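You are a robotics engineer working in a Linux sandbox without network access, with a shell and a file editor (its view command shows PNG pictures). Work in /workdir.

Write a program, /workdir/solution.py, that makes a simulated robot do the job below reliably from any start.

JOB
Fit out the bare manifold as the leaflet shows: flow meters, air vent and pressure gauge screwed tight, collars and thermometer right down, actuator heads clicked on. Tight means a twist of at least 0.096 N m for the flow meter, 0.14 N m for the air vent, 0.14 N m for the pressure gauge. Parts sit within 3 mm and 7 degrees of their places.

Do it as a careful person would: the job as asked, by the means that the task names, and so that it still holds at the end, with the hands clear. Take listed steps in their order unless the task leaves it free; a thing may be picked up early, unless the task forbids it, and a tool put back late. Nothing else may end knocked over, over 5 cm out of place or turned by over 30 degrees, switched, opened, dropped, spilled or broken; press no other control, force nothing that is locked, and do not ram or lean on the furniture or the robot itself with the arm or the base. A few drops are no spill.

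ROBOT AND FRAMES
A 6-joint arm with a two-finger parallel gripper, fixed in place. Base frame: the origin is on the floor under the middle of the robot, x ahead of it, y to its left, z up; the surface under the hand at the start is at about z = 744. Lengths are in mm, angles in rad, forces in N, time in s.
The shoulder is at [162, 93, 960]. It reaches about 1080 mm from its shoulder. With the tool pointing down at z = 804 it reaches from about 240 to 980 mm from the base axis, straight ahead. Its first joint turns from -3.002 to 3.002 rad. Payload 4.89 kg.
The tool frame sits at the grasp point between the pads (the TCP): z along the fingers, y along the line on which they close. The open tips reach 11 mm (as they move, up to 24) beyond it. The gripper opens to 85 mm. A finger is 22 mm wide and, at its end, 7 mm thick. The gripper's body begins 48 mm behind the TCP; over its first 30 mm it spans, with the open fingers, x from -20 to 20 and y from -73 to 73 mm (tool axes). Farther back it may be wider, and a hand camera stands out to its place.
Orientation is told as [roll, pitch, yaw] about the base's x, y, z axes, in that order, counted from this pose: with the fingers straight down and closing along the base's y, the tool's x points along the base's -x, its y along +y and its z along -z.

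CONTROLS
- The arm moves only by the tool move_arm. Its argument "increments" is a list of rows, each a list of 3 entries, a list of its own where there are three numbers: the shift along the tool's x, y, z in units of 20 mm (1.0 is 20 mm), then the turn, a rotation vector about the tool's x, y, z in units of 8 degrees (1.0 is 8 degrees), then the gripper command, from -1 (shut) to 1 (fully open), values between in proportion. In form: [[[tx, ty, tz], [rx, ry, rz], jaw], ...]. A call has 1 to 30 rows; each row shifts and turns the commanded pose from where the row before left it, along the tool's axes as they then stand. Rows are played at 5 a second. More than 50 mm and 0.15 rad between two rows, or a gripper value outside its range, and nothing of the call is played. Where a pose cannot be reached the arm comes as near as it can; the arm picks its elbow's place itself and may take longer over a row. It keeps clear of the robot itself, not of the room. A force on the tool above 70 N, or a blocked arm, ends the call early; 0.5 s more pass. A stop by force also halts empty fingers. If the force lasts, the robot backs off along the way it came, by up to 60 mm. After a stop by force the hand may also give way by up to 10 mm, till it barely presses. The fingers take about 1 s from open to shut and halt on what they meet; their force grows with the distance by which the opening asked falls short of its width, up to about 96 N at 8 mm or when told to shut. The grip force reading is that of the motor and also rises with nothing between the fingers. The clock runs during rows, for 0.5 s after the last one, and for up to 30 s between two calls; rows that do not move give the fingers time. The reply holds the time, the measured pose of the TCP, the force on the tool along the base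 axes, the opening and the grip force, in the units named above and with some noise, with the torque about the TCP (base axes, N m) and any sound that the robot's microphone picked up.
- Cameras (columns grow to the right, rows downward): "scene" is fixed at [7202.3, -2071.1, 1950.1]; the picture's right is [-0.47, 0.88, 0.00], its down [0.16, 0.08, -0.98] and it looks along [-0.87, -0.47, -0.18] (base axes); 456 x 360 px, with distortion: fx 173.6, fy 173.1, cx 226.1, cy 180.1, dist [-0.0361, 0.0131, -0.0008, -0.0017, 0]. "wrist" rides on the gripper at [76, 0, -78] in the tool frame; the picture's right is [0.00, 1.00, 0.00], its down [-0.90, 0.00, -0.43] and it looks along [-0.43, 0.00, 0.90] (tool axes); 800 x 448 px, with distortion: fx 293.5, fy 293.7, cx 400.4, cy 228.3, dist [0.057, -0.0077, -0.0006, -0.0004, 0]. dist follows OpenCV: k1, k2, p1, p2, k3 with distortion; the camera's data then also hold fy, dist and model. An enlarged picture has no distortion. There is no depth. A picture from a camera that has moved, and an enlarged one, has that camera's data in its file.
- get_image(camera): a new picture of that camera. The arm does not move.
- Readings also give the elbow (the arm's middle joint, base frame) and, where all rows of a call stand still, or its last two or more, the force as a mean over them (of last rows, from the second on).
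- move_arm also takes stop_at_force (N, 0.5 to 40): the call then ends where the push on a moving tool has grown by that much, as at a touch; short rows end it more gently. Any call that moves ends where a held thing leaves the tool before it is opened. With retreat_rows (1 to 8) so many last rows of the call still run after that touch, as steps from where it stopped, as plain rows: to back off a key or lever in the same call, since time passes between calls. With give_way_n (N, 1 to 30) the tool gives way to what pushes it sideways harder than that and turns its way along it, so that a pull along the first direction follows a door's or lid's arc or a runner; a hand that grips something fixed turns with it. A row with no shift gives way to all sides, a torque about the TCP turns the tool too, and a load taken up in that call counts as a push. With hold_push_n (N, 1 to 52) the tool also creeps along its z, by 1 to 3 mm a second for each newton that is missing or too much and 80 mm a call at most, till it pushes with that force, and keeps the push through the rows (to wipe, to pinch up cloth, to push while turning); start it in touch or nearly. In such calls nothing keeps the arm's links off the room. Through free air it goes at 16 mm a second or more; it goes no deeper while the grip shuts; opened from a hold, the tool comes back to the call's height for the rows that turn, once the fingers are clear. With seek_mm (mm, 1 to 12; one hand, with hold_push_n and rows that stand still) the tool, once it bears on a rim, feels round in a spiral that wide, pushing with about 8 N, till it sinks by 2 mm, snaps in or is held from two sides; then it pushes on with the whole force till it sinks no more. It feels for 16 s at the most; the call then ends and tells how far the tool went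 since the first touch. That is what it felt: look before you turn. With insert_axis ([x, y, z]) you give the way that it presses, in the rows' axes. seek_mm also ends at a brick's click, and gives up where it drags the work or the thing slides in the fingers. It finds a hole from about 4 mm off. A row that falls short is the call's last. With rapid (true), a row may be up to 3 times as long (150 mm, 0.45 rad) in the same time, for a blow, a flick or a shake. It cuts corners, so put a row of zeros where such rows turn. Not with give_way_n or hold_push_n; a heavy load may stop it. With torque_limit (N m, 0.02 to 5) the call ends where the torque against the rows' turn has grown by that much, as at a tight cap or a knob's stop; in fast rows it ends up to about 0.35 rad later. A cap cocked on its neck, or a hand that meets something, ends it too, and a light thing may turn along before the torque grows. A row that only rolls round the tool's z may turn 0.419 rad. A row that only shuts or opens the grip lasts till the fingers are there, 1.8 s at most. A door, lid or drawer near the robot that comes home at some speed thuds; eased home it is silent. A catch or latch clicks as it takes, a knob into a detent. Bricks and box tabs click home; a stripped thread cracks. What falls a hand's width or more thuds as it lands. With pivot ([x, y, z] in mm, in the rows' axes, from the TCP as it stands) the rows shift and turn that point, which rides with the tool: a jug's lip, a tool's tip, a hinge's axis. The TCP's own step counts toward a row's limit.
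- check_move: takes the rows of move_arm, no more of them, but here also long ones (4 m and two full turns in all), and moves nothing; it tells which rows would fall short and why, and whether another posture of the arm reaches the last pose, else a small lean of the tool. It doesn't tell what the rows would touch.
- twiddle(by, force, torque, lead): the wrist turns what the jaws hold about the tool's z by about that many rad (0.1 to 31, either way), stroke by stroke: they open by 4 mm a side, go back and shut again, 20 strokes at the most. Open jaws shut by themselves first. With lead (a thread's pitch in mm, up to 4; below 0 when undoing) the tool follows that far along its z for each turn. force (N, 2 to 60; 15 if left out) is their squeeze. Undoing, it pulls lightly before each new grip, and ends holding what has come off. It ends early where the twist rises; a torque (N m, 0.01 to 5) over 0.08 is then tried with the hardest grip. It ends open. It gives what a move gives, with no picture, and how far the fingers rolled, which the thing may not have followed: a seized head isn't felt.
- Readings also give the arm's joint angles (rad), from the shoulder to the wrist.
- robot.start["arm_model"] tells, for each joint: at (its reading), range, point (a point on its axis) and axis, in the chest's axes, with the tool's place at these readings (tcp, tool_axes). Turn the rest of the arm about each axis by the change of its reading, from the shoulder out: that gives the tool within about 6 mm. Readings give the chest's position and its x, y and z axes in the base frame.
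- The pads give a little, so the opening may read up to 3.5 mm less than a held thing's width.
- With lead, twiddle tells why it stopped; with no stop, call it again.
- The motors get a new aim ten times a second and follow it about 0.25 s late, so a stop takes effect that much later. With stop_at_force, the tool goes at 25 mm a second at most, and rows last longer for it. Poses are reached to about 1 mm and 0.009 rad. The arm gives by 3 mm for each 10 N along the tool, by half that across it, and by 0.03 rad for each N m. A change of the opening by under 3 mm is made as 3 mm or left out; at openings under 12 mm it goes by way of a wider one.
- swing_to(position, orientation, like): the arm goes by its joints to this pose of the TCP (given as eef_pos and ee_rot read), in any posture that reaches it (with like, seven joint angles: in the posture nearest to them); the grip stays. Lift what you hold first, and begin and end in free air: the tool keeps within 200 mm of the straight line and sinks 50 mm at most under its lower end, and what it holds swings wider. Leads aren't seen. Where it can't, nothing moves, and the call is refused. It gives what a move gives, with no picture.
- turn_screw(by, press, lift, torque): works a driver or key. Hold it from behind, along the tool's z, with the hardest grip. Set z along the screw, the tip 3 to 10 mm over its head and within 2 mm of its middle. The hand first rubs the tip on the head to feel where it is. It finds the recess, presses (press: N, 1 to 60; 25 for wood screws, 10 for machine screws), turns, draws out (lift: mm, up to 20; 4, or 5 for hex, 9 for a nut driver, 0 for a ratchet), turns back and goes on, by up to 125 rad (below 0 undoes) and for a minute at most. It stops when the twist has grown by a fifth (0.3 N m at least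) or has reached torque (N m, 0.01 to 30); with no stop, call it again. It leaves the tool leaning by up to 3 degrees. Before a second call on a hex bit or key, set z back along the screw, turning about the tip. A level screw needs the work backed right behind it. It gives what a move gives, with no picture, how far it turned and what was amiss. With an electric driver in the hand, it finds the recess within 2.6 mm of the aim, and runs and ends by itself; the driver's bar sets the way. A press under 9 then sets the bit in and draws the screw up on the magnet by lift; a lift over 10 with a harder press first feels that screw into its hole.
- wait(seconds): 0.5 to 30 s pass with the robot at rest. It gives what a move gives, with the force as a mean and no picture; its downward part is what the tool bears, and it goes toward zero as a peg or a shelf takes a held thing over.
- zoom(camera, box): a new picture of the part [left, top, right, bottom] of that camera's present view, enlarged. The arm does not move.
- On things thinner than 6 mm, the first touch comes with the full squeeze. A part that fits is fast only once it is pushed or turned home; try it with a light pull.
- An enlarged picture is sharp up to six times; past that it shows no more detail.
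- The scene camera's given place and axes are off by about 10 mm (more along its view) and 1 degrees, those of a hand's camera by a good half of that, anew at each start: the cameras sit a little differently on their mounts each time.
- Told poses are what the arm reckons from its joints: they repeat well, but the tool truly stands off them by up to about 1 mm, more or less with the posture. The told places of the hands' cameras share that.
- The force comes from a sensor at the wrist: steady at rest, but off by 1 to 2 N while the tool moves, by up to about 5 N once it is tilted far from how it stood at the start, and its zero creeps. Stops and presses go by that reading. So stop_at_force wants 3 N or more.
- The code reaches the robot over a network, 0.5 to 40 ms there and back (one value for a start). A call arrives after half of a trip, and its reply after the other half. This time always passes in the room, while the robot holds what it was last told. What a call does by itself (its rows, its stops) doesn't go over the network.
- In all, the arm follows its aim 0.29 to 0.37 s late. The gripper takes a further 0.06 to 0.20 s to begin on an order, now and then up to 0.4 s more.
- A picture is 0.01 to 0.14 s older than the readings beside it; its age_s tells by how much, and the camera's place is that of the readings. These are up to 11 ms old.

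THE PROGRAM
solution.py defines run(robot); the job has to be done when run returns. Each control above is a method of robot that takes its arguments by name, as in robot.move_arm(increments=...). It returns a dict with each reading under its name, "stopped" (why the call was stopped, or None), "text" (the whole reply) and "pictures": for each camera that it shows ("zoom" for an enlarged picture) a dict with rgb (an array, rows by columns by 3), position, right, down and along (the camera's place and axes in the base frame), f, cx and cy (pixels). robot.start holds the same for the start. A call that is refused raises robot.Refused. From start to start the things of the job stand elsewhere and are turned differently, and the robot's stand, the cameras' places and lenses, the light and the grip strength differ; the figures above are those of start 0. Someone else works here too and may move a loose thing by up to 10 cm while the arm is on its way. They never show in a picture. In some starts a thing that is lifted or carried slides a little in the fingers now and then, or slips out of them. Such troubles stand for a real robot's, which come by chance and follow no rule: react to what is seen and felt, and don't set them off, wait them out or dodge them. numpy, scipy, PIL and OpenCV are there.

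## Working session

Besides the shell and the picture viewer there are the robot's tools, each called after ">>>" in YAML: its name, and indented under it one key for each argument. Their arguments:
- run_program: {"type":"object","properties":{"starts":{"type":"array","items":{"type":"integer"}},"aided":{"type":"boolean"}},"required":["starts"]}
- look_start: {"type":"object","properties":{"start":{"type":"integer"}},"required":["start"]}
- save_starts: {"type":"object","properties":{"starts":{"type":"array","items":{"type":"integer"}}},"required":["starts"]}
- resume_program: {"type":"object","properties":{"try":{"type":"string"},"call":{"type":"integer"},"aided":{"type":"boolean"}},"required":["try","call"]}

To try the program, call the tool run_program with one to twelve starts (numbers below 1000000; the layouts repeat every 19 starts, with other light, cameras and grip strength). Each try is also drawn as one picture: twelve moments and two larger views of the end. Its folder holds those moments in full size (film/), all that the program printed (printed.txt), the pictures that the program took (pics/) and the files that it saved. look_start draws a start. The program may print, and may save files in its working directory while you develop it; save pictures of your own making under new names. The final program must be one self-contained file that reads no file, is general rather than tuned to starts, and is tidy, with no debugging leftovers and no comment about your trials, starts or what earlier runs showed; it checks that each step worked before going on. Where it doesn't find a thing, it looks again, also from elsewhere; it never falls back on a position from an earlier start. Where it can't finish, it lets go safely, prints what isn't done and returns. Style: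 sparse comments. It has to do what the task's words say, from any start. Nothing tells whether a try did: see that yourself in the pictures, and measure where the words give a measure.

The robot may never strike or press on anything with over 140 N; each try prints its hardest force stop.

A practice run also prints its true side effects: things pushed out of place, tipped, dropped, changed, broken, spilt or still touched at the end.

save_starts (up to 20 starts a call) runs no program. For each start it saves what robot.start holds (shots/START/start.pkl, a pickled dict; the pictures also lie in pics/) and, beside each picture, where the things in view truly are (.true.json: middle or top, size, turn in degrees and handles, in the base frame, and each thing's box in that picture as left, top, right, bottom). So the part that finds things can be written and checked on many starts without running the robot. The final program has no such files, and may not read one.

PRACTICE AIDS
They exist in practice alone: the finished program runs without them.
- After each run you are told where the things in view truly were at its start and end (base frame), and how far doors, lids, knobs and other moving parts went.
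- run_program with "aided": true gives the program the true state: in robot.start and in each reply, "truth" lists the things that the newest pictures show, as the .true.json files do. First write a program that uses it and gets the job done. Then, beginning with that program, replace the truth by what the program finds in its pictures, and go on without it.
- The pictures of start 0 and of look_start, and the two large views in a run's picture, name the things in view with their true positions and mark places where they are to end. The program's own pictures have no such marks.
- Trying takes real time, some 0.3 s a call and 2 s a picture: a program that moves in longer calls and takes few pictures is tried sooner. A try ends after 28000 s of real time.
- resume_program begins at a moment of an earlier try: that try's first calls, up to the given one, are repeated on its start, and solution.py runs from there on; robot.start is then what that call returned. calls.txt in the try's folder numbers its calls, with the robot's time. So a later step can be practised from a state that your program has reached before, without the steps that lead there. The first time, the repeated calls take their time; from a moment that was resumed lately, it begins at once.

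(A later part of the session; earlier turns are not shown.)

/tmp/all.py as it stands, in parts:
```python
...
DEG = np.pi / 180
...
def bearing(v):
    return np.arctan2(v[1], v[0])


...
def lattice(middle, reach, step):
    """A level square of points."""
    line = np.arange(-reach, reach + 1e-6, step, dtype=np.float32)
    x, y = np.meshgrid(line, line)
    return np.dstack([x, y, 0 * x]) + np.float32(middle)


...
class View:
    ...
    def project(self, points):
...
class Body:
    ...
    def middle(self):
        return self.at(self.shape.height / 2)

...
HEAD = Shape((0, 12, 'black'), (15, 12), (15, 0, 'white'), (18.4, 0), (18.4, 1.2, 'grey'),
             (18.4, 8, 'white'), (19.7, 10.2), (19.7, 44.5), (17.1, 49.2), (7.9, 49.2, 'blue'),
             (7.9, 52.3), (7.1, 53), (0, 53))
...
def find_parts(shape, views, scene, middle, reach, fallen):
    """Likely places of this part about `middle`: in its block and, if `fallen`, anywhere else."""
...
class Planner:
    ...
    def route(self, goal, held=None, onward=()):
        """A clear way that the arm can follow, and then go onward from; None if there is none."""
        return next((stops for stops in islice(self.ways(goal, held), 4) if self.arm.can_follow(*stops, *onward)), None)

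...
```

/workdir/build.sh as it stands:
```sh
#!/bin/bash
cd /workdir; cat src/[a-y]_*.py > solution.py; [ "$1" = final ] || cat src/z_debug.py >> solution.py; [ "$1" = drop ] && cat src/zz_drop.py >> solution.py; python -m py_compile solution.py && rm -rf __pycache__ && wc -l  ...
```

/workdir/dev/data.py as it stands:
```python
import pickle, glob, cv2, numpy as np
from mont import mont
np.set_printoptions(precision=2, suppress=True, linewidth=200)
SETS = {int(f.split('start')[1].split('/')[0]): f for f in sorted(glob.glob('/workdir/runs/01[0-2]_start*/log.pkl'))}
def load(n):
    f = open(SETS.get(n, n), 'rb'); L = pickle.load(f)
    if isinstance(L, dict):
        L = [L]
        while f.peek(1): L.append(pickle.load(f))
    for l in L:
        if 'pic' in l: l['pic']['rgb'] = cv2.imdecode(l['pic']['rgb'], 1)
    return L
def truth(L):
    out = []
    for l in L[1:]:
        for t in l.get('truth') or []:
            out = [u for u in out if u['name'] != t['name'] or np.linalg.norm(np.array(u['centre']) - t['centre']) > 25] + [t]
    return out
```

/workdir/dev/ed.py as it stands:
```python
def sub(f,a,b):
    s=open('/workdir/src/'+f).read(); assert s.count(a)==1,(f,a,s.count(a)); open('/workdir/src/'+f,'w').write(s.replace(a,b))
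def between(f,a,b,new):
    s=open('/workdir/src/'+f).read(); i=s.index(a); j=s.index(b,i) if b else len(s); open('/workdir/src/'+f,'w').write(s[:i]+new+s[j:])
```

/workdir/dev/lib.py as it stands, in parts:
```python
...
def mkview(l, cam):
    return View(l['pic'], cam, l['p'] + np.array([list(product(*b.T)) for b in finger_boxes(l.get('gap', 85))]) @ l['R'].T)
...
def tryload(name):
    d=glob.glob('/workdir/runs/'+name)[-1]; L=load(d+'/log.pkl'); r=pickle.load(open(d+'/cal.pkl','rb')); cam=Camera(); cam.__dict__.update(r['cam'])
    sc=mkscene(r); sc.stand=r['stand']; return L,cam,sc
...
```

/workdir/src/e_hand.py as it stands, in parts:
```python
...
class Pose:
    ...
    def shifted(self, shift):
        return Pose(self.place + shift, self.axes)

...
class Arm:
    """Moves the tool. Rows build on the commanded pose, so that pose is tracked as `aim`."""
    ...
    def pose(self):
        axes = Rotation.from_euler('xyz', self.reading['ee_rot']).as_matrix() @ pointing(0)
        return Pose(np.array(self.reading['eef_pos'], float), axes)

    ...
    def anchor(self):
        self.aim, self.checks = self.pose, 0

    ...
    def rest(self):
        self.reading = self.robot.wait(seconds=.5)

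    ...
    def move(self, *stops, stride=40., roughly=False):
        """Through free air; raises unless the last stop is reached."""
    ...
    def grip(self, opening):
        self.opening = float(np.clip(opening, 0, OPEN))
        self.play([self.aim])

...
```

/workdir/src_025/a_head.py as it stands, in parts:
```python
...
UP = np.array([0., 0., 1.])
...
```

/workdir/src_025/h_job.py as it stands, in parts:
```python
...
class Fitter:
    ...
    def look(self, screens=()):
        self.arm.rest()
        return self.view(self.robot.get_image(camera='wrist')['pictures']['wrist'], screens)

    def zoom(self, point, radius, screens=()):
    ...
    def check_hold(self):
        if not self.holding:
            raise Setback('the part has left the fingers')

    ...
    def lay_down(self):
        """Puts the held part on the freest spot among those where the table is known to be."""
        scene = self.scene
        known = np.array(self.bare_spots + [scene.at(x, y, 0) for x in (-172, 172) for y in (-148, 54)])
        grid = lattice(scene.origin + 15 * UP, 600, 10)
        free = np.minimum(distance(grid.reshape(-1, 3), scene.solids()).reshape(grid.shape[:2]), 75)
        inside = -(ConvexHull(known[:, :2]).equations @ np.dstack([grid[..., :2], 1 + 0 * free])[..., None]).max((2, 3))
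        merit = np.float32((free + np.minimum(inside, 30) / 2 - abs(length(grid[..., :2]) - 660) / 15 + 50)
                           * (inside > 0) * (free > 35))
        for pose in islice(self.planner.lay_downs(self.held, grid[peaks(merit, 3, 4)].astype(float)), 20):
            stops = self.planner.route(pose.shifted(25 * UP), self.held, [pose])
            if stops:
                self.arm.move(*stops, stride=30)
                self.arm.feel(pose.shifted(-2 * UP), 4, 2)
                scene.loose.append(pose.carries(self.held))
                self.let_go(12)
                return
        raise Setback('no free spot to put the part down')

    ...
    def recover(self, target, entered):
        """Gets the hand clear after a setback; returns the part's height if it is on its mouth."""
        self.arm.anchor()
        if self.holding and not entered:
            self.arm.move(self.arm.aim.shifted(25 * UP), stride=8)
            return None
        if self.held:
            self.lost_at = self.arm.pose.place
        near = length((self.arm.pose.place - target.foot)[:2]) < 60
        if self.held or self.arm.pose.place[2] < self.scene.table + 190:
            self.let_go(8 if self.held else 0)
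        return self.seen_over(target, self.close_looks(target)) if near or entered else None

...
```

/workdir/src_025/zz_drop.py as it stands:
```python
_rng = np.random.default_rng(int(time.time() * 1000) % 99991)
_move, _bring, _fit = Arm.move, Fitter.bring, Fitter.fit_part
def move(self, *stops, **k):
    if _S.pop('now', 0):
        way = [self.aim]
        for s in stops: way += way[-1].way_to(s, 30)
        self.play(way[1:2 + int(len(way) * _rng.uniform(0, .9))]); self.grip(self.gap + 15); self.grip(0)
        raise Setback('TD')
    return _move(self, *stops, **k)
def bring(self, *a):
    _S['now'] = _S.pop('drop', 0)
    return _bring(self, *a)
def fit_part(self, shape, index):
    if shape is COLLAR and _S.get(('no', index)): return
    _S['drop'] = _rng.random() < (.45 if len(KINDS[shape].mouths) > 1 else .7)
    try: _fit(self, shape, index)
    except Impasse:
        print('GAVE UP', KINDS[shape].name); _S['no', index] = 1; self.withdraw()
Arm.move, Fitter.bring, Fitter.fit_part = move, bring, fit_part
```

```bash
cd /workdir/dev; python - <<'E'
from ed import *
sub('h_job.py','''            stops = self.planner.route(pose.shifted(25 * UP), self.held, [pose])
            if stops:
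                self.arm.move(*stops, stride=30)
''','''            stops = self.planner.route(pose.shifted(55 * UP), self.held, [pose])
            if stops:
                self.arm.move(*stops, stride=30, roughly=True)
                self.check_hold()
''')
sub('h_job.py','''        self.arm.anchor()
        if self.holding and not entered:''','''        self.arm.rest()
        self.arm.anchor()
        if self.holding and not entered:''')
E
cd ..; grep -h -B1 -A12 "left the tool" runs/025_start70/log.txt runs/025_start78/log.txt | sed 's/  */ /g' | cut -c1-150 | grep -v "pic " | head -30; for r in 017_start53:578 019_start56:978 019_start56:1019 024_start43:991 024_start56:974 024_start59:1069 025_start70:512 025_start78:572; do n=${r#*:}; echo $r; ./lg ${r%:*} $((n-6)) $((n+50)) | grep -E "inspect|left the tool" | grep -v '!!' | head -3; done
```

```text
 513 781.0 mv 1 [260.0, -770.7, 759.3] q6 -1.45 F [-2.3 2.5 2.2] Tz 0.39 gap 38.4 33
 514 783.1 mv 6 [259.8, -770.6, 798.9] q6 -1.45 F [-2.2 1.8 1.3] Tz 0.29 gap 18.9 1 stopped in row 6: the held thing left the tool
 514 784.6 !! pick stopped in row 6: the held thing left the tool; the commanded pose is now the measured one
 514 784.6 > recover 
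 515 784.6 mv 5 [259.7, -770.4, 824.0] q6 -1.45 F [-2.8 2.8 1.6] Tz 0.41 gap 0.0 26
 515 786.2 > lay_down 
 517 786.2 mv 21 [234.4, -636.7, 790.7] q6 -0.02 F [-3.4 1.5 0.9] Tz 0.37 gap 0.0 26
 518 791.3 mv 15 stop_a=4 [235.2, -635.2, 763.2] q6 -0.02 F [-2.7 1.5 1.5] Tz 0.3 gap 0.0 26
 519 795.0 mv 1 [235.0, -636.1, 763.4] q6 -0.02 F [-3.3 1.3 1.2] Tz 0.38 gap 12.1 0
 521 796.2 mv 8 [230.3, -590.1, 809.7] q6 -0.03 F [-3.3 1.4 0.8] Tz 0.35 gap 12.1 0
 523 798.5 mv 7 [236.2, -639.9, 916.5] q6 0.44 F [-0.9 0.7 -0.3] Tz 0.03 gap 12.1 0
 527 801.7 mv 11 [264.6, -664.5, 912.7] q6 -0.77 F [-1.2 0.5 -1. ] Tz 0.0 gap 12.1 0
 529 805.6 < inspect [None [V70 V71]] cpu 0.6
--
 573 860.4 mv 1 [270.0, -664.6, 776.9] q6 -0.01 F [-2. -0.3 9.2] Tz 0.01 gap 39.7 25
 574 862.4 mv 6 [270.6, -663.6, 817.0] q6 -0.01 F [-1.3 -0.5 9.1] Tz 0.0 gap 25.3 1 stopped in row 6: the held thing left the tool
 574 864.1 !! pick stopped in row 6: the held thing left the tool; the commanded pose is now the measured one
 574 864.1 > recover 
 575 864.1 mv 5 [270.4, -663.3, 841.8] q6 -0.01 F [-2.5 -0.3 8.9] Tz 0.0 gap 0.0 20
 575 865.8 > lay_down 
 577 865.8 mv 4 [294.9, -600.1, 801.5] q6 -0.03 F [-1.5 -1.1 10.2] Tz -0.01 gap 0.0 21
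 578 867.4 mv 15 stop_a=4 [295.0, -600.4, 774.6] q6 -0.04 F [-1. -0.3 9.9] Tz 0.03 gap 0.0 21
 579 871.0 mv 1 [295.0, -600.4, 774.6] q6 -0.04 F [-1.1 -0.6 9.9] Tz 0.02 gap 12.2 0
 581 872.2 mv 8 [295.2, -600.3, 839.7] q6 -0.04 F [-1.6 -0.9 9.8] Tz 0.0 gap 12.2 0
 583 874.5 mv 5 [295.8, -600.1, 918.8] q6 0.43 F [-1.3 -0.6 11.1] Tz -0.02 gap 12.2 0
 587 877.2 mv 11 [326.1, -621.0, 914.4] q6 -0.77 F [-2. -0.2 10.3] Tz 0.0 gap 12.2 0
 589 881.1 < inspect [None [V71 V72]] cpu 0.6
017_start53:578
 573 868.4 < inspect [<head [330.1 -564.7 753.2] lean 90 az 20 s0.68 err [0.1 -0.7 0.2] tilt 90> [V73 V74]]
 582 881.0 mv 30 [394.8, -500.8, 921.4] q6 -0.84 F [0.1 0.8 -0.1] Tz 0.06 gap 0.0 11 heard: thud SIR 11: the held thing left the tool
 613 916.8 < inspect [<head [438. -587.9 753.5] lean 92 az 140 s0.63 err [0. -0.9 0.5] tilt 92> [V81 V82]]
019_start56:978
 973 1571.5 < inspect [<head [201.4 -520.3 773. ] lean 180 az 44 s0.60 err [0.4 -0.3 1. ] tilt 180> [V169 V170]]
 982 1582.3 mv 30 [286.0, -681.5, 882.7] q6 2.15 F [1.6 -4.2 2.2] Tz 0.0 gap 6.8 0 heard: thud SIR 28: the held thing left the tool
1014 1621.5 < inspect [<head [262.2 -663.2 766. ] lean 90 az 177 s0.71 err [0.2 -0.2 -0. ] tilt 91> [V177 V178]]
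019_start56:1019
1014 1621.5 < inspect [<head [262.2 -663.2 766. ] lean 90 az 177 s0.71 err [0.2 -0.2 -0. ] tilt 91> [V177 V178]]
1023 1636.8 mv 30 [309.7, -589.1, 937.6] q6 0.41 F [0.7 -3.2 0.7] Tz -0.08 gap 0.0 10 heard: thud SIR 16: the held thing left the tool
1054 1671.9 < inspect [<head [219.4 -717. 765.9] lean 92 az 49 s0.75 err [0.4 0. 0.9] tilt 92> [V185 V186]]
024_start43:991
 986 1369.5 < inspect [<head [280.8 -539.2 762.1] lean 90 az 19 s0.66 err [0.8 -0.2 0.1] tilt 90> [V171 V172]]
 993 1380.6 mv 6 [286.6, -536.5, 807.4] q6 -1.32 F [-1.2 -0.1 2.3] Tz 0.08 gap 5.4 1 SIR 6: the held thing left the tool
1008 1403.8 < inspect [None [V174 V175]]
024_start56:974
 969 1493.2 < inspect [<head [274.3 -738.8 765.3] lean 89 az -21 s0.70 err [0.3 0.2 -0.7] tilt 90> [V153 V154]]
 976 1503.4 mv 6 [282.7, -742.3, 812.9] q6 -0.78 F [2.5 0.5 -0.7] Tz -0.02 gap 0.0 16 SIR 5: the held thing left the tool
1008 1540.8 < inspect [<head [266.9 -737.1 765. ] lean 89 az -19 s0.67 err [0.9 -0.1 -1. ] tilt 91> [V161 V162]]
024_start59:1069
1064 1514.4 < inspect [<head [270.3 -663.5 761. ] lean 0 az -95 s0.72 err [-0.7 0.5 -0. ] tilt 0> [V188 V189]]
1073 1526.6 mv 22 [338.7, -601.2, 923.8] q6 -0.01 F [-0.8 1.4 0.7] Tz 0.03 gap 0.0 15 heard: thud, thud SIR 9: the held thing left the tool
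1105 1565.1 < inspect [<head [369.1 -685.1 754.2] lean 90 az 23 s0.76 err [0.1 -0.1 0.2] tilt 90> [V196 V197]]
025_start70:512
 507 771.1 < inspect [<head [254.2 -771.5 753.9] lean 89 az 13 s0.77> [V67 V68]]
 514 783.1 mv 6 [259.8, -770.6, 798.9] q6 -1.45 F [-2.2 1.8 1.3] Tz 0.29 gap 18.9 1 SIR 6: the held thing left the tool
 529 805.6 < inspect [None [V70 V71]]
025_start78:572
 567 851.0 < inspect [<head [270.5 -663.7 760.8] lean 0 az -125 s0.62> [V68 V69]]
 574 862.4 mv 6 [270.6, -663.6, 817.0] q6 -0.01 F [-1.3 -0.5 9.1] Tz 0.0 gap 25.3 1 SIR 6: the held thing left the tool
 589 881.1 < inspect [None [V71 V72]]
```

```bash
cd /workdir; cat src/a_head.py src/e_hand.py > solution.py; cat >> solution.py <<'E'
def run(robot):
    arm = Arm(robot)
    arm.grip(39.5)
    print(arm.gap, arm.reading['grasp_force'])
    try:
        arm.move(arm.aim.shifted(40 * UP), stride=10, roughly=True)
        arm.move(arm.aim.shifted(100 * UP), stride=30, roughly=True)
    except Setback as e:
        print(e)
    print(arm.pose.place, arm.gap, arm.reading['grasp_force'])
    r = robot.wait(seconds=4)
    print(r['finger_gap'], r['grasp_force'], [l for l in r['text'].split('\n') if 'heard' in l])
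E
```

```text
(no output)
```

>>> resume_program:
  try: "025_start71"
  call: 689

```text
start 71: the program ran to its end; ended at 1006 s after 3 calls; force stops 0; side effects: mf head1 on the floor; picture: runs/027_start71/film.png
truly, at the start (base frame, mm): locking collar middle [728.0, -71.0, 754.0], turned -129.0 degrees; locking collar middle [734.0, -144.0, 754.0], turned -109.0 degrees; locking collar middle [828.0, -172.0, 754.0], turned -115.0 degrees; dial thermometer middle [331.0, -501.0, 766.0], turned 132.0 degrees; flow meter middle [621.0, -164.0, 805.0], turned -125.0 degrees; actuator head middle [217.0, -505.0, 768.0], turned 62.0 degrees; flow meter middle [679.0, -204.0, 805.0], turned -125.0 degrees; actuator head middle [226.0, -612.0, 768.0], turned -54.0 degrees; flow meter middle [737.0, -245.0, 805.0], turned -125.0 degrees; actuator head middle [314.0, -724.0, 768.0], turned 174.0 degrees; air vent middle [423.0, -649.0, 804.0], turned -124.0 degrees; pressure gauge middle [359.0, -606.0, 789.0], turned -124.0 degrees; gauge block middle [359.0, -606.0, 762.0], turned -34.0 degrees
truly, at the end (base frame, mm): locking collar middle [556.0, -425.0, 885.0], turned 169.0 degrees; locking collar middle [515.0, -466.0, 885.0], turned -171.0 degrees; locking collar middle [597.0, -384.0, 885.0], turned -166.0 degrees; dial thermometer middle [641.0, -341.0, 875.0], turned -89.0 degrees; flow meter middle [515.0, -466.0, 893.0], turned -40.0 degrees; actuator head middle [442.0, -392.0, 857.0], turned -136.0 degrees; flow meter middle [556.0, -425.0, 893.0], turned -33.0 degrees; flow meter middle [597.0, -385.0, 893.0], turned -30.0 degrees; actuator head middle [482.0, -351.0, 857.0], turned 113.0 degrees; air vent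 middle [467.0, -513.0, 892.0], turned 3.0 degrees; pressure gauge middle [391.0, -442.0, 845.0], turned -4.0 degrees; gauge block middle [360.0, -606.0, 762.0], turned -34.0 degrees
42.8 17.3
stopped in row 6: the held thing left the tool; the commanded pose is now the measured one
[ 209.3 -655.5  816.6] 39.6 0.0
39.6 0.2 ['heard: thud, thud']
```

```bash
cd /workdir/dev; python - <<'E'
from lib import *
out=[]
for run,ks in (('025_start71',(83,86,88)),('025_start72',(61,63,64))):
    L,cam,sc=tryload(run)
    out.append(np.hstack([cv2.resize(L[k]['pic']['rgb'],(600,336)) for k in ks]))
cv2.imwrite('/tmp/a.png',np.vstack(out)[...,::-1])
E
```

```text
(no output)
```

View /tmp/a.png

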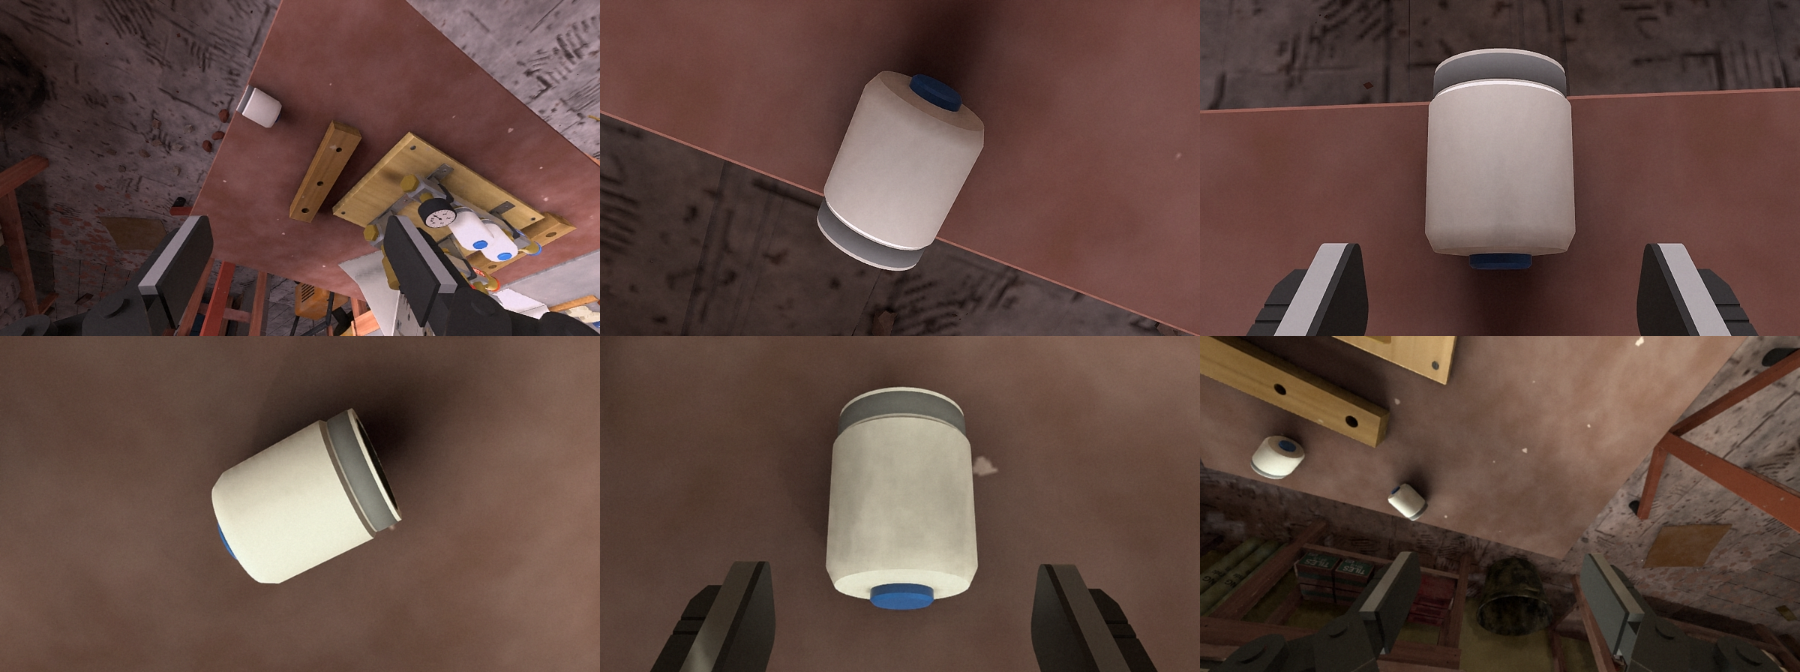

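```bash
cd /workdir; ./lg 025_start72 524 560 | grep -E "pic|thud|head"; cd dev; python - <<'E'
from lib import *
L,cam,sc=tryload('025_start72')
out=[]
for k in range(64,68):
    v=mkview(L[k],cam); g=lattice([620,-650,sc.table+20],300,1.2)
    out.append(cv2.remap(v.rgb,v.project(g),None,cv2.INTER_LINEAR))
    print(k,[(b.middle.round(),round(bearing(b.axis)/DEG),round(b.score,2)) for b in sorted(find_parts(HEAD,[v],sc,np.array([620,-650,0.]),250,True),key=lambda b:-b.score)[:12:3]])
cv2.imwrite('/tmp/a.png',np.hstack(out)[...,::-1])
E
```

```text
 524 810.4 mv 30 [641.5, -664.6, 972.0] q6 1.18 F [-0.5 -4.2 -6.3] Tz 0.29 gap 0.0 21 heard: thud SIR 7: the held thing left the tool
 525 812.5 mv 1 [641.5, -664.6, 971.9] q6 1.18 F [-1.2 -4.1 -6. ] Tz 0.24 gap 7.9 0 heard: thud
 525 813.6 > search [actuator head [641.5 -664.6 972. ]]
 530 819.7 pic 64
 534 823.4 pic 65
 538 827.2 pic 66
 542 831.0 pic 67
 546 833.9 pic 68
 546 833.9 <head [330.3 -564. 753.7] lean 90 az 21 s0.54>
 546 833.9 <head [464.2 -690.4 753.3] lean 91 az 105 s0.50>
 546 833.9 <head [330.3 -564. 753.7] lean 90 az 21 s0.54>
 546 833.9 <head [464.2 -690.4 753.3] lean 91 az 105 s0.50>
 550 842.4 pic 69
 554 846.4 pic 70
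 554 846.4 < inspect [<head [464.1 -690.3 753.4] lean 90 az 105 s0.64> [V69 V70]]
 554 846.4 > pick 
 558 852.0 pic 71
64 [(array([ 464., -691.,  753.]), 107, np.float64(0.41)), (array([ 464., -691.,  764.]), -167, np.float64(0.14)), (array([ 361., -555.,  764.]), 8, np.float64(0.08)), (array([ 512., -720.,  761.]), 50, np.float64(0.07))]
65 [(array([ 465., -690.,  754.]), 105, np.float64(0.45)), (array([ 468., -691.,  763.]), -62, np.float64(0.26)), (array([ 780., -396.,  754.]), -65, np.float64(0.13)), (array([ 834., -517.,  764.]), 35, np.float64(0.12))]
66 [(array([ 840., -816.,  761.]), -114, np.float64(0.22)), (array([ 839., -817.,  761.]), -133, np.float64(0.18)), (array([ 545., -854.,  754.]), -41, np.float64(0.15)), (array([ 837., -518.,  754.]), -64, np.float64(0.15))]
67 [(array([ 465., -690.,  755.]), 105, np.float64(0.49)), (array([ 466., -688.,  759.]), 117, np.float64(0.27)), (array([ 833., -513.,  761.]), -143, np.float64(0.14)), (array([ 837., -511.,  753.]), 113, np.float64(0.13))]
```

View /tmp/a.png

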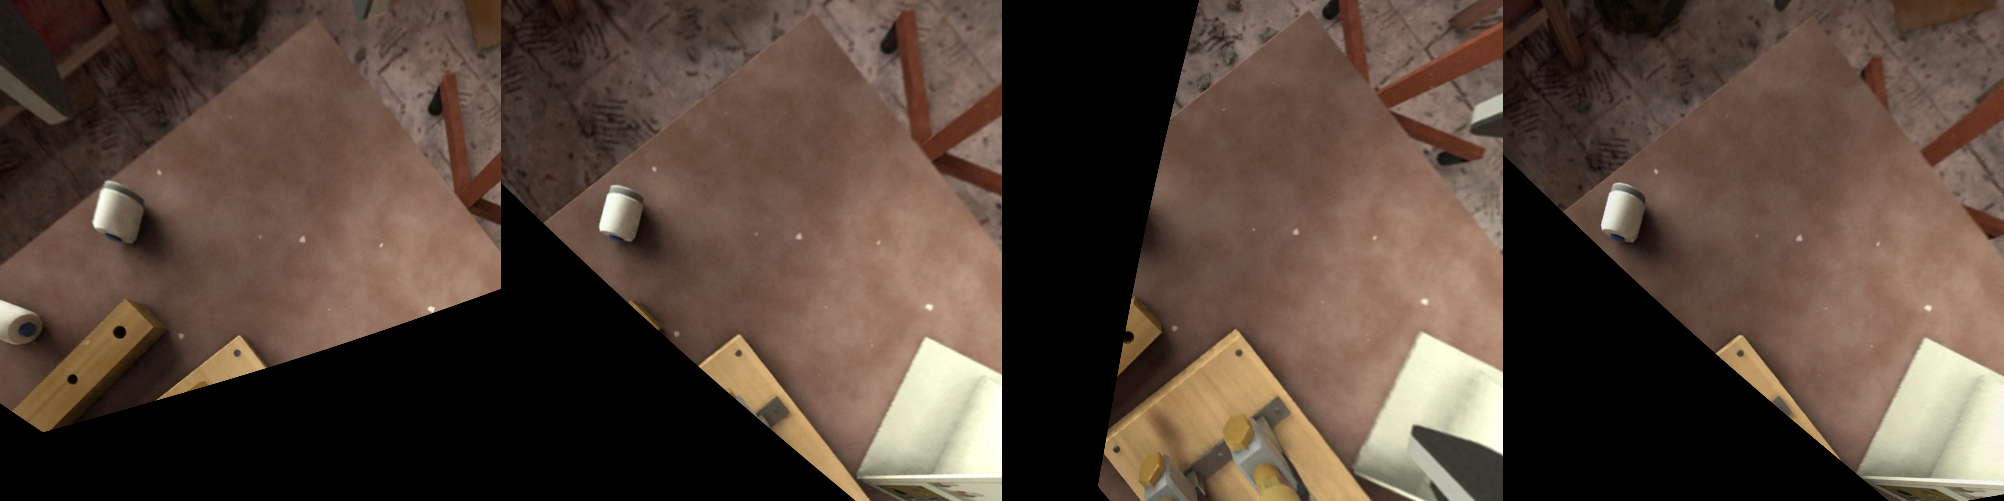

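```bash
cd /workdir; ./build.sh
```

```text
1745 solution.py
```

>>> run_program:
  starts: [57,79,80,81,82,83,84,85,86,87,88,89]

```text
start 57: the program ran to its end; ended at 991 s after 659 calls; force stops 0; side effects: none; picture: runs/028_start57/film.png
truly, at the start (base frame, mm): locking collar middle [759.0, -70.0, 751.0], turned -146.0 degrees; locking collar middle [648.0, -105.0, 751.0], turned -118.0 degrees; locking collar middle [778.0, -188.0, 751.0], turned -122.0 degrees; dial thermometer middle [271.0, -448.0, 761.0], turned -123.0 degrees; flow meter middle [569.0, -132.0, 798.0], turned -126.0 degrees; actuator head middle [174.0, -582.0, 771.0], turned -125.0 degrees; flow meter middle [622.0, -170.0, 798.0], turned -126.0 degrees; actuator head middle [270.0, -631.0, 764.0], turned 125.0 degrees; flow meter middle [675.0, -209.0, 798.0], turned -126.0 degrees; actuator head middle [349.0, -690.0, 764.0], turned 132.0 degrees; air vent middle [429.0, -580.0, 798.0], turned -121.0 degrees; pressure gauge middle [368.0, -543.0, 783.0], turned -121.0 degrees; gauge block middle [368.0, -543.0, 758.0], turned -31.0 degrees; flow meter block middle [622.0, -170.0, 758.0], turned -36.0 degrees
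truly, at the end (base frame, mm): locking collar middle [573.0, -364.0, 872.0], turned 159.0 degrees; locking collar middle [503.0, -444.0, 872.0], turned 150.0 degrees; locking collar middle [537.0, -404.0, 872.0], turned -175.0 degrees; dial thermometer middle [611.0, -320.0, 863.0], turned -62.0 degrees; flow meter middle [503.0, -444.0, 880.0], turned 159.0 degrees; actuator head middle [465.0, -340.0, 846.0], turned -89.0 degrees; flow meter middle [538.0, -404.0, 880.0], turned 166.0 degrees; actuator head middle [430.0, -380.0, 846.0], turned -162.0 degrees; flow meter middle [573.0, -364.0, 880.0], turned 160.0 degrees; actuator head middle [500.0, -300.0, 846.0], turned 76.0 degrees; air vent middle [462.0, -491.0, 879.0], turned -161.0 degrees; pressure gauge middle [387.0, -430.0, 835.0], turned -162.0 degrees; flow meter block middle [622.0, -170.0, 758.0], turned -36.0 degrees; gauge block middle [368.0, -544.0, 758.0], turned -31.0 degrees; leaflet middle [842.0, -442.0, 881.0], turned -154.0 degrees
The manifold is fitted out.
fitted 12 cpu 79 MB 259

start 79: the program ran to its end; ended at 1004 s after 634 calls; force stops 0; side effects: none; picture: runs/028_start79/film.png
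truly, at the start (base frame, mm): locking collar middle [705.0, 34.0, 742.0], turned -172.0 degrees; locking collar middle [729.0, -69.0, 742.0], turned -120.0 degrees; locking collar middle [822.0, -98.0, 742.0], turned -131.0 degrees; dial thermometer middle [267.0, -317.0, 755.0], turned 38.0 degrees; flow meter middle [627.0, -82.0, 794.0], turned -137.0 degrees; actuator head middle [206.0, -410.0, 756.0], turned -97.0 degrees; flow meter middle [676.0, -134.0, 794.0], turned -137.0 degrees; actuator head middle [255.0, -495.0, 756.0], turned 119.0 degrees; flow meter middle [724.0, -185.0, 794.0], turned -137.0 degrees; actuator head middle [347.0, -626.0, 756.0], turned -9.0 degrees; air vent middle [441.0, -561.0, 793.0], turned -132.0 degrees; pressure gauge middle [384.0, -509.0, 777.0], turned -132.0 degrees; gauge block middle [384.0, -509.0, 751.0], turned -42.0 degrees
truly, at the end (base frame, mm): locking collar middle [601.0, -304.0, 874.0], turned -172.0 degrees; locking collar middle [521.0, -387.0, 874.0], turned 180.0 degrees; locking collar middle [561.0, -345.0, 874.0], turned 174.0 degrees; dial thermometer middle [643.0, -259.0, 863.0], turned 110.0 degrees; flow meter middle [561.0, -346.0, 882.0], turned 150.0 degrees; actuator head middle [446.0, -315.0, 845.0], turned -157.0 degrees; flow meter middle [521.0, -387.0, 882.0], turned 158.0 degrees; actuator head middle [525.0, -233.0, 845.0], turned 77.0 degrees; flow meter middle [600.0, -304.0, 882.0], turned 135.0 degrees; actuator head middle [485.0, -274.0, 846.0], turned 50.0 degrees; air vent middle [474.0, -436.0, 880.0], turned -169.0 degrees; pressure gauge middle [396.0, -367.0, 834.0], turned 173.0 degrees; flow meter block middle [676.0, -133.0, 751.0], turned -47.0 degrees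; leaflet middle [864.0, -384.0, 872.0], turned -158.0 degrees
The manifold is fitted out.
fitted 12 cpu 77 MB 259

start 80: the program ran to its end; ended at 956 s after 610 calls; force stops 0; side effects: none; picture: runs/028_start80/film.png
truly, at the start (base frame, mm): locking collar middle [759.0, 50.0, 749.0], turned -117.0 degrees; locking collar middle [780.0, -38.0, 749.0], turned -150.0 degrees; locking collar middle [841.0, -59.0, 749.0], turned -114.0 degrees; dial thermometer middle [381.0, -393.0, 760.0], turned 137.0 degrees; flow meter middle [668.0, -50.0, 801.0], turned -124.0 degrees; actuator head middle [211.0, -467.0, 763.0], turned -10.0 degrees; flow meter middle [726.0, -90.0, 801.0], turned -124.0 degrees; actuator head middle [321.0, -575.0, 763.0], turned 16.0 degrees; flow meter middle [785.0, -130.0, 801.0], turned -124.0 degrees; actuator head middle [397.0, -636.0, 763.0], turned 30.0 degrees; air vent middle [490.0, -554.0, 800.0], turned -126.0 degrees; pressure gauge middle [428.0, -509.0, 784.0], turned -126.0 degrees; gauge block middle [428.0, -509.0, 758.0], turned -36.0 degrees
truly, at the end (base frame, mm): locking collar middle [643.0, -264.0, 881.0], turned -113.0 degrees; locking collar middle [606.0, -307.0, 881.0], turned -159.0 degrees; locking collar middle [568.0, -351.0, 881.0], turned -171.0 degrees; dial thermometer middle [685.0, -218.0, 870.0], turned -31.0 degrees; flow meter middle [643.0, -265.0, 889.0], turned 129.0 degrees; actuator head middle [527.0, -240.0, 853.0], turned 51.0 degrees; flow meter middle [606.0, -308.0, 889.0], turned 107.0 degrees; actuator head middle [565.0, -196.0, 852.0], turned 26.0 degrees; flow meter middle [568.0, -351.0, 889.0], turned 103.0 degrees; actuator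 head middle [489.0, -283.0, 852.0], turned -144.0 degrees; air vent middle [523.0, -402.0, 888.0], turned 145.0 degrees; pressure gauge middle [442.0, -337.0, 841.0], turned 141.0 degrees; flow meter block middle [726.0, -90.0, 758.0], turned -34.0 degrees; leaflet middle [902.0, -343.0, 872.0], turned -156.0 degrees
The manifold is fitted out.
fitted 12 cpu 81 MB 261

start 81: the program ran to its end; ended at 918 s after 638 calls; force stops 0; side effects: none; picture: runs/028_start81/film.png
truly, at the start (base frame, mm): locking collar middle [797.0, -71.0, 748.0], turned -119.0 degrees; locking collar middle [847.0, -271.0, 748.0], turned -151.0 degrees; locking collar middle [882.0, -184.0, 748.0], turned 180.0 degrees; dial thermometer middle [455.0, -373.0, 760.0], turned 10.0 degrees; flow meter middle [645.0, -160.0, 797.0], turned -108.0 degrees; actuator head middle [280.0, -539.0, 762.0], turned -75.0 degrees; flow meter middle [709.0, -181.0, 797.0], turned -108.0 degrees; actuator head middle [380.0, -708.0, 762.0], turned 129.0 degrees; flow meter middle [773.0, -202.0, 797.0], turned -108.0 degrees; actuator head middle [487.0, -701.0, 762.0], turned -157.0 degrees; air vent middle [566.0, -676.0, 796.0], turned -137.0 degrees; pressure gauge middle [516.0, -623.0, 781.0], turned -137.0 degrees
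truly, at the end (base frame, mm): locking collar middle [695.0, -409.0, 873.0], turned -99.0 degrees; locking collar middle [619.0, -487.0, 873.0], turned 146.0 degrees; locking collar middle [656.0, -448.0, 873.0], turned 128.0 degrees; dial thermometer middle [736.0, -367.0, 863.0], turned 66.0 degrees; flow meter middle [694.0, -409.0, 880.0], turned -146.0 degrees; actuator head middle [587.0, -380.0, 846.0], turned 137.0 degrees; flow meter middle [619.0, -487.0, 880.0], turned -164.0 degrees; actuator head middle [548.0, -418.0, 846.0], turned -158.0 degrees; flow meter middle [657.0, -448.0, 880.0], turned -159.0 degrees; actuator head middle [624.0, -340.0, 846.0], turned 86.0 degrees; air vent middle [574.0, -532.0, 879.0], turned -148.0 degrees; pressure gauge middle [501.0, -466.0, 835.0], turned -154.0 degrees; flow meter block middle [709.0, -181.0, 756.0], turned -18.0 degrees; leaflet middle [961.0, -491.0, 878.0], turned -159.0 degrees
338 pick stopped in row 6: the held thing left the to
The manifold is fitted out.
fitted 12 cpu 81 MB 274

start 82: the program ran to its end; ended at 1025 s after 666 calls; force stops 0; side effects: none; picture: runs/028_start82/film.png
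truly, at the start (base frame, mm): locking collar middle [695.0, 99.0, 755.0], turned -92.0 degrees; locking collar middle [770.0, 8.0, 755.0], turned -98.0 degrees; locking collar middle [830.0, -10.0, 755.0], turned 121.0 degrees; dial thermometer middle [203.0, -389.0, 768.0], turned -110.0 degrees; flow meter middle [627.0, -6.0, 807.0], turned -132.0 degrees; actuator head middle [228.0, -478.0, 769.0], turned -173.0 degrees; flow meter middle [680.0, -53.0, 807.0], turned -132.0 degrees; actuator head middle [301.0, -523.0, 777.0], turned -138.0 degrees; flow meter middle [733.0, -100.0, 807.0], turned -132.0 degrees; actuator head middle [383.0, -551.0, 769.0], turned -38.0 degrees; air vent middle [430.0, -475.0, 806.0], turned -129.0 degrees; pressure gauge middle [370.0, -426.0, 790.0], turned -129.0 degrees; gauge block middle [370.0, -426.0, 764.0], turned -39.0 degrees
truly, at the end (base frame, mm): locking collar middle [540.0, -315.0, 887.0], turned 151.0 degrees; locking collar middle [575.0, -272.0, 887.0], turned -154.0 degrees; locking collar middle [612.0, -227.0, 887.0], turned 131.0 degrees; dial thermometer middle [651.0, -179.0, 876.0], turned -19.0 degrees; flow meter middle [540.0, -316.0, 894.0], turned 65.0 degrees; actuator head middle [459.0, -250.0, 858.0], turned -149.0 degrees; flow meter middle [576.0, -272.0, 894.0], turned 65.0 degrees; actuator head middle [531.0, -161.0, 858.0], turned -51.0 degrees; flow meter middle [612.0, -227.0, 894.0], turned 58.0 degrees; actuator head middle [495.0, -206.0, 858.0], turned 48.0 degrees; air vent middle [497.0, -368.0, 893.0], turned 109.0 degrees; pressure gauge middle [414.0, -306.0, 846.0], turned 106.0 degrees; flow meter block middle [680.0, -53.0, 764.0], turned -42.0 degrees; gauge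 block middle [370.0, -426.0, 764.0], turned -39.0 degrees; leaflet middle [881.0, -285.0, 882.0], turned -154.0 degrees
275 bring stopped in row 10: the held thing left the t
601 pick the part is no longer where it was
The manifold is fitted out.
fitted 12 cpu 92 MB 273

start 83: the program ran to its end; ended at 989 s after 662 calls; force stops 0; side effects: none; picture: runs/028_start83/film.png
truly, at the start (base frame, mm): locking collar middle [701.0, -92.0, 742.0], turned -108.0 degrees; locking collar middle [625.0, -99.0, 742.0], turned -144.0 degrees; locking collar middle [758.0, -205.0, 742.0], turned -129.0 degrees; dial thermometer middle [277.0, -436.0, 754.0], turned 78.0 degrees; flow meter middle [591.0, -162.0, 791.0], turned -145.0 degrees; actuator head middle [177.0, -582.0, 755.0], turned 131.0 degrees; flow meter middle [629.0, -216.0, 791.0], turned -145.0 degrees; actuator head middle [238.0, -667.0, 755.0], turned -140.0 degrees; flow meter middle [667.0, -271.0, 791.0], turned -145.0 degrees; actuator head middle [504.0, -727.0, 755.0], turned 2.0 degrees; air vent middle [362.0, -654.0, 790.0], turned -142.0 degrees; pressure gauge middle [318.0, -597.0, 775.0], turned -142.0 degrees; flow meter block middle [629.0, -216.0, 750.0], turned -55.0 degrees
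truly, at the end (base frame, mm): locking collar middle [547.0, -470.0, 865.0], turned -171.0 degrees; locking collar middle [510.0, -510.0, 865.0], turned 135.0 degrees; locking collar middle [584.0, -431.0, 865.0], turned -180.0 degrees; dial thermometer middle [623.0, -388.0, 855.0], turned -164.0 degrees; flow meter middle [584.0, -431.0, 873.0], turned 71.0 degrees; actuator head middle [512.0, -365.0, 839.0], turned 74.0 degrees; flow meter middle [511.0, -510.0, 873.0], turned 77.0 degrees; actuator head middle [439.0, -443.0, 839.0], turned -150.0 degrees; flow meter middle [547.0, -470.0, 873.0], turned 79.0 degrees; actuator head middle [475.0, -404.0, 839.0], turned 143.0 degrees; air vent middle [468.0, -556.0, 872.0], turned 111.0 degrees; pressure gauge middle [394.0, -493.0, 828.0], turned 108.0 degrees; flow meter block middle [629.0, -216.0, 750.0], turned -55.0 degrees; leaflet middle [853.0, -504.0, 862.0], turned -158.0 degrees
489 pick the part has left the fingers
The manifold is fitted out.
fitted 12 cpu 89 MB 264

start 84: the program ran to its end; ended at 915 s after 644 calls; force stops 0; side effects: none; picture: runs/028_start84/film.png
truly, at the start (base frame, mm): locking collar middle [694.0, -171.0, 745.0], turned -118.0 degrees; dial thermometer middle [211.0, -457.0, 757.0], turned 104.0 degrees; actuator head middle [169.0, -580.0, 758.0], turned 47.0 degrees; actuator head middle [212.0, -651.0, 758.0], turned -151.0 degrees; flow meter middle [650.0, -213.0, 793.0], turned -118.0 degrees; actuator head middle [270.0, -716.0, 758.0], turned 15.0 degrees; air vent middle [420.0, -667.0, 792.0], turned -137.0 degrees; pressure gauge middle [371.0, -614.0, 777.0], turned -137.0 degrees; gauge block middle [371.0, -614.0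, 753.0], turned -47.0 degrees
truly, at the end (base frame, mm): locking collar middle [542.0, -366.0, 867.0], turned 174.0 degrees; locking collar middle [509.0, -407.0, 867.0], turned -171.0 degrees; locking collar middle [474.0, -447.0, 867.0], turned 138.0 degrees; dial thermometer middle [580.0, -321.0, 857.0], turned 125.0 degrees; flow meter middle [474.0, -447.0, 874.0], turned 23.0 degrees; actuator head middle [468.0, -303.0, 841.0], turned 57.0 degrees; flow meter middle [543.0, -365.0, 874.0], turned -156.0 degrees; actuator head middle [400.0, -385.0, 841.0], turned -149.0 degrees; flow meter middle [508.0, -406.0, 874.0], turned -159.0 degrees; actuator head middle [434.0, -344.0, 841.0], turned -129.0 degrees; air vent middle [434.0, -495.0, 873.0], turned -149.0 degrees; pressure gauge middle [357.0, -436.0, 830.0], turned -154.0 degrees; flow meter block middle [592.0, -183.0, 753.0], turned -28.0 degrees; leaflet middle [814.0, -426.0, 876.0], turned -156.0 degrees; gauge block middle [371.0, -614.0, 753.0], turned -47.0 degrees
The manifold is fitted out.
fitted 12 cpu 76 MB 256

start 85: the program ran to its end; ended at 1009 s after 654 calls; force stops 0; side effects: none; picture: runs/028_start85/film.png
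truly, at the start (base frame, mm): locking collar middle [833.0, -91.0, 756.0], turned -138.0 degrees; locking collar middle [872.0, -287.0, 756.0], turned -124.0 degrees; locking collar middle [953.0, -234.0, 756.0], turned -129.0 degrees; dial thermometer middle [390.0, -386.0, 767.0], turned 144.0 degrees; flow meter middle [748.0, -141.0, 802.0], turned -157.0 degrees; actuator head middle [263.0, -589.0, 769.0], turned -140.0 degrees; flow meter middle [773.0, -200.0, 802.0], turned -157.0 degrees; actuator head middle [358.0, -649.0, 769.0], turned 43.0 degrees; flow meter middle [798.0, -258.0, 802.0], turned -157.0 degrees; actuator head middle [482.0, -800.0, 769.0], turned -162.0 degrees; air vent middle [545.0, -664.0, 801.0], turned -143.0 degrees; pressure gauge middle [503.0, -609.0, 787.0], turned -143.0 degrees; flow meter block middle [773.0, -200.0, 763.0], turned -67.0 degrees
truly, at the end (base frame, mm): locking collar middle [657.0, -441.0, 874.0], turned 164.0 degrees; locking collar middle [619.0, -477.0, 874.0], turned -177.0 degrees; locking collar middle [695.0, -407.0, 874.0], turned -161.0 degrees; dial thermometer middle [736.0, -368.0, 865.0], turned -168.0 degrees; flow meter middle [620.0, -476.0, 881.0], turned 15.0 degrees; actuator head middle [556.0, -408.0, 848.0], turned -171.0 degrees; flow meter middle [657.0, -441.0, 881.0], turned 29.0 degrees; actuator head middle [594.0, -373.0, 848.0], turned 132.0 degrees; flow meter middle [695.0, -406.0, 881.0], turned 40.0 degrees; actuator head middle [631.0, -338.0, 849.0], turned 86.0 degrees; air vent middle [575.0, -518.0, 880.0], turned 73.0 degrees; pressure gauge middle [509.0, -452.0, 838.0], turned 72.0 degrees; flow meter block middle [773.0, -200.0, 763.0], turned -67.0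 degrees; leaflet middle [899.0, -548.0, 873.0], turned -165.0 degrees
340 pick the part has left the fingers
The manifold is fitted out.
fitted 12 cpu 81 MB 275

start 86: the program ran to its end; ended at 1148 s after 752 calls; force stops 1, the hardest at 70 N; side effects: none; picture: runs/028_start86/film.png
truly, at the start (base frame, mm): locking collar middle [757.0, -59.0, 755.0], turned -106.0 degrees; locking collar middle [781.0, -118.0, 755.0], turned -128.0 degrees; locking collar middle [857.0, -180.0, 755.0], turned -130.0 degrees; dial thermometer middle [295.0, -479.0, 766.0], turned -19.0 degrees; flow meter middle [652.0, -172.0, 801.0], turned -112.0 degrees; actuator head middle [263.0, -652.0, 768.0], turned 154.0 degrees; flow meter middle [710.0, -196.0, 801.0], turned -112.0 degrees; actuator head middle [395.0, -731.0, 768.0], turned 178.0 degrees; flow meter middle [769.0, -220.0, 801.0], turned -112.0 degrees; actuator head middle [606.0, -740.0, 767.0], turned 14.0 degrees; air vent middle [509.0, -633.0, 800.0], turned -117.0 degrees; pressure gauge middle [447.0, -602.0, 786.0], turned -117.0 degrees
truly, at the end (base frame, mm): locking collar middle [610.0, -439.0, 873.0], turned -172.0 degrees; locking collar middle [576.0, -478.0, 873.0], turned 171.0 degrees; locking collar middle [642.0, -400.0, 873.0], turned -180.0 degrees; dial thermometer middle [678.0, -357.0, 863.0], turned -25.0 degrees; flow meter middle [609.0, -440.0, 880.0], turned -167.0 degrees; actuator head middle [505.0, -419.0, 847.0], turned -160.0 degrees; flow meter middle [642.0, -400.0, 880.0], turned -156.0 degrees; actuator head middle [571.0, -340.0, 847.0], turned 84.0 degrees; flow meter middle [576.0, -479.0, 880.0], turned -170.0 degrees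; actuator head middle [538.0, -380.0, 847.0], turned -89.0 degrees; air vent middle [537.0, -525.0, 879.0], turned -143.0 degrees; pressure gauge middle [463.0, -468.0, 837.0], turned -144.0 degrees; flow meter block middle [710.0, -196.0, 762.0], turned -22.0 degrees; gauge block middle [447.0, -602.0, 762.0], turned -27.0 degrees; leaflet middle [927.0, -449.0, 879.0], turned -155.0 degrees
338 pick the part has left the fingers
The manifold is fitted out.
fitted 12 cpu 85 MB 276

start 87: the program ran to its end; ended at 1149 s after 777 calls; force stops 1, the hardest at 70 N; side effects: none; picture: runs/028_start87/film.png
truly, at the start (base frame, mm): locking collar middle [687.0, -125.0, 746.0], turned -95.0 degrees; locking collar middle [722.0, -215.0, 746.0], turned -124.0 degrees; locking collar middle [817.0, -239.0, 746.0], turned -116.0 degrees; dial thermometer middle [298.0, -555.0, 758.0], turned 143.0 degrees; flow meter middle [625.0, -220.0, 797.0], turned -134.0 degrees; actuator head middle [166.0, -647.0, 760.0], turned -52.0 degrees; flow meter middle [676.0, -270.0, 797.0], turned -134.0 degrees; actuator head middle [266.0, -723.0, 760.0], turned -71.0 degrees; flow meter middle [727.0, -319.0, 797.0], turned -134.0 degrees; actuator head middle [305.0, -810.0, 760.0], turned 166.0 degrees; air vent middle [411.0, -756.0, 796.0], turned -141.0 degrees; pressure gauge middle [362.0, -696.0, 780.0], turned -141.0 degrees
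truly, at the end (base frame, mm): locking collar middle [547.0, -516.0, 877.0], turned -157.0 degrees; locking collar middle [508.0, -558.0, 877.0], turned 160.0 degrees; locking collar middle [588.0, -475.0, 877.0], turned -170.0 degrees; dial thermometer middle [631.0, -431.0, 866.0], turned -159.0 degrees; flow meter middle [508.0, -557.0, 885.0], turned 162.0 degrees; actuator head middle [473.0, -444.0, 849.0], turned -133.0 degrees; flow meter middle [548.0, -516.0, 885.0], turned -14.0 degrees; actuator head middle [513.0, -403.0, 849.0], turned 52.0 degrees; flow meter middle [588.0, -475.0, 885.0], turned -14.0 degrees; actuator head middle [434.0, -485.0, 849.0], turned 174.0 degrees; air vent middle [461.0, -606.0, 884.0], turned 3.0 degrees; pressure gauge middle [383.0, -536.0, 837.0], turned 0.0 degrees; flow meter block middle [676.0, -270.0, 754.0], turned -44.0 degrees; leaflet middle [850.0, -551.0, 875.0], turned -158.0 degrees; gauge block middle [362.0, -696.0, 754.0], turned -51.0 degrees
The manifold is fitted out.
fitted 12 cpu 79 MB 266

start 88: the program ran to its end; ended at 902 s after 625 calls; force stops 0; side effects: none; picture: runs/028_start88/film.png
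truly, at the start (base frame, mm): locking collar middle [599.0, -61.0, 757.0], turned -121.0 degrees; locking collar middle [664.0, -238.0, 757.0], turned -144.0 degrees; locking collar middle [688.0, -163.0, 757.0], turned -160.0 degrees; dial thermometer middle [163.0, -398.0, 774.0], turned 42.0 degrees; flow meter middle [534.0, -80.0, 805.0], turned -148.0 degrees; actuator head middle [41.0, -527.0, 770.0], turned -76.0 degrees; flow meter middle [568.0, -137.0, 805.0], turned -148.0 degrees; actuator head middle [129.0, -570.0, 770.0], turned 84.0 degrees; flow meter middle [603.0, -193.0, 805.0], turned -148.0 degrees; actuator head middle [182.0, -638.0, 770.0], turned -111.0 degrees; air vent middle [261.0, -517.0, 804.0], turned -131.0 degrees; pressure gauge middle [206.0, -470.0, 789.0], turned -131.0 degrees; flow meter block middle [568.0, -137.0, 764.0], turned -58.0 degrees
truly, at the end (base frame, mm): locking collar middle [459.0, -409.0, 879.0], turned 157.0 degrees; locking collar middle [417.0, -445.0, 879.0], turned 154.0 degrees; locking collar middle [499.0, -376.0, 879.0], turned 147.0 degrees; dial thermometer middle [544.0, -338.0, 869.0], turned 79.0 degrees; flow meter middle [417.0, -444.0, 887.0], turned 71.0 degrees; actuator head middle [396.0, -335.0, 853.0], turned 95.0 degrees; flow meter middle [499.0, -375.0, 887.0], turned 87.0 degrees; actuator head middle [355.0, -369.0, 853.0], turned -121.0 degrees; flow meter middle [458.0, -410.0, 887.0], turned 91.0 degrees; actuator head middle [437.0, -300.0, 853.0], turned 71.0 degrees; air vent middle [369.0, -485.0, 886.0], turned 137.0 degrees; pressure gauge middle [303.0, -413.0, 842.0], turned 135.0 degrees; flow meter block middle [568.0, -137.0, 764.0], turned -59.0 degrees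; leaflet middle [757.0, -483.0, 889.0], turned -165.0 degrees; gauge block middle [206.0, -470.0, 764.0], turned -41.0 degrees
The manifold is fitted out.
fitted 12 cpu 78 MB 258

start 89: the program ran to its end; ended at 895 s after 616 calls; force stops 1, the hardest at 70 N; side effects: none; picture: runs/028_start89/film.png
truly, at the start (base frame, mm): locking collar middle [815.0, -223.0, 740.0], turned -119.0 degrees; locking collar middle [756.0, -237.0, 740.0], turned -152.0 degrees; locking collar middle [855.0, -297.0, 740.0], turned -150.0 degrees; dial thermometer middle [268.0, -618.0, 752.0], turned 8.0 degrees; flow meter middle [670.0, -237.0, 787.0], turned -157.0 degrees; actuator head middle [176.0, -652.0, 760.0], turned -127.0 degrees; flow meter middle [694.0, -296.0, 787.0], turned -157.0 degrees; actuator head middle [322.0, -707.0, 753.0], turned 45.0 degrees; flow meter middle [719.0, -355.0, 787.0], turned -157.0 degrees; actuator head middle [254.0, -772.0, 753.0], turned -82.0 degrees; air vent middle [367.0, -647.0, 786.0], turned -141.0 degrees; pressure gauge middle [323.0, -593.0, 772.0], turned -141.0 degrees; flow meter block middle [694.0, -296.0, 748.0], turned -67.0 degrees; gauge block middle [323.0, -593.0, 748.0], turned -51.0 degrees
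truly, at the end (base frame, mm): locking collar middle [515.0, -564.0, 859.0], turned 179.0 degrees; locking collar middle [555.0, -531.0, 859.0], turned 152.0 degrees; locking collar middle [595.0, -498.0, 859.0], turned 159.0 degrees; dial thermometer middle [639.0, -463.0, 850.0], turned 113.0 degrees; flow meter middle [515.0, -564.0, 866.0], turned 79.0 degrees; actuator head middle [496.0, -459.0, 834.0], turned -95.0 degrees; flow meter middle [595.0, -498.0, 866.0], turned 124.0 degrees; actuator head middle [536.0, -426.0, 834.0], turned 22.0 degrees; flow meter middle [555.0, -531.0, 866.0], turned 119.0 degrees; actuator head middle [456.0, -492.0, 834.0], turned -167.0 degrees; air vent middle [468.0, -603.0, 865.0], turned 165.0 degrees; pressure gauge middle [405.0, -533.0, 823.0], turned 163.0 degrees; flow meter block middle [694.0, -296.0, 748.0], turned -67.0 degrees; gauge block middle [323.0, -593.0, 748.0], turned -51.0 degrees; leaflet middle [843.0, -616.0, 868.0], turned -165.0 degrees
The manifold is fitted out.
fitted 12 cpu 76 MB 255
```

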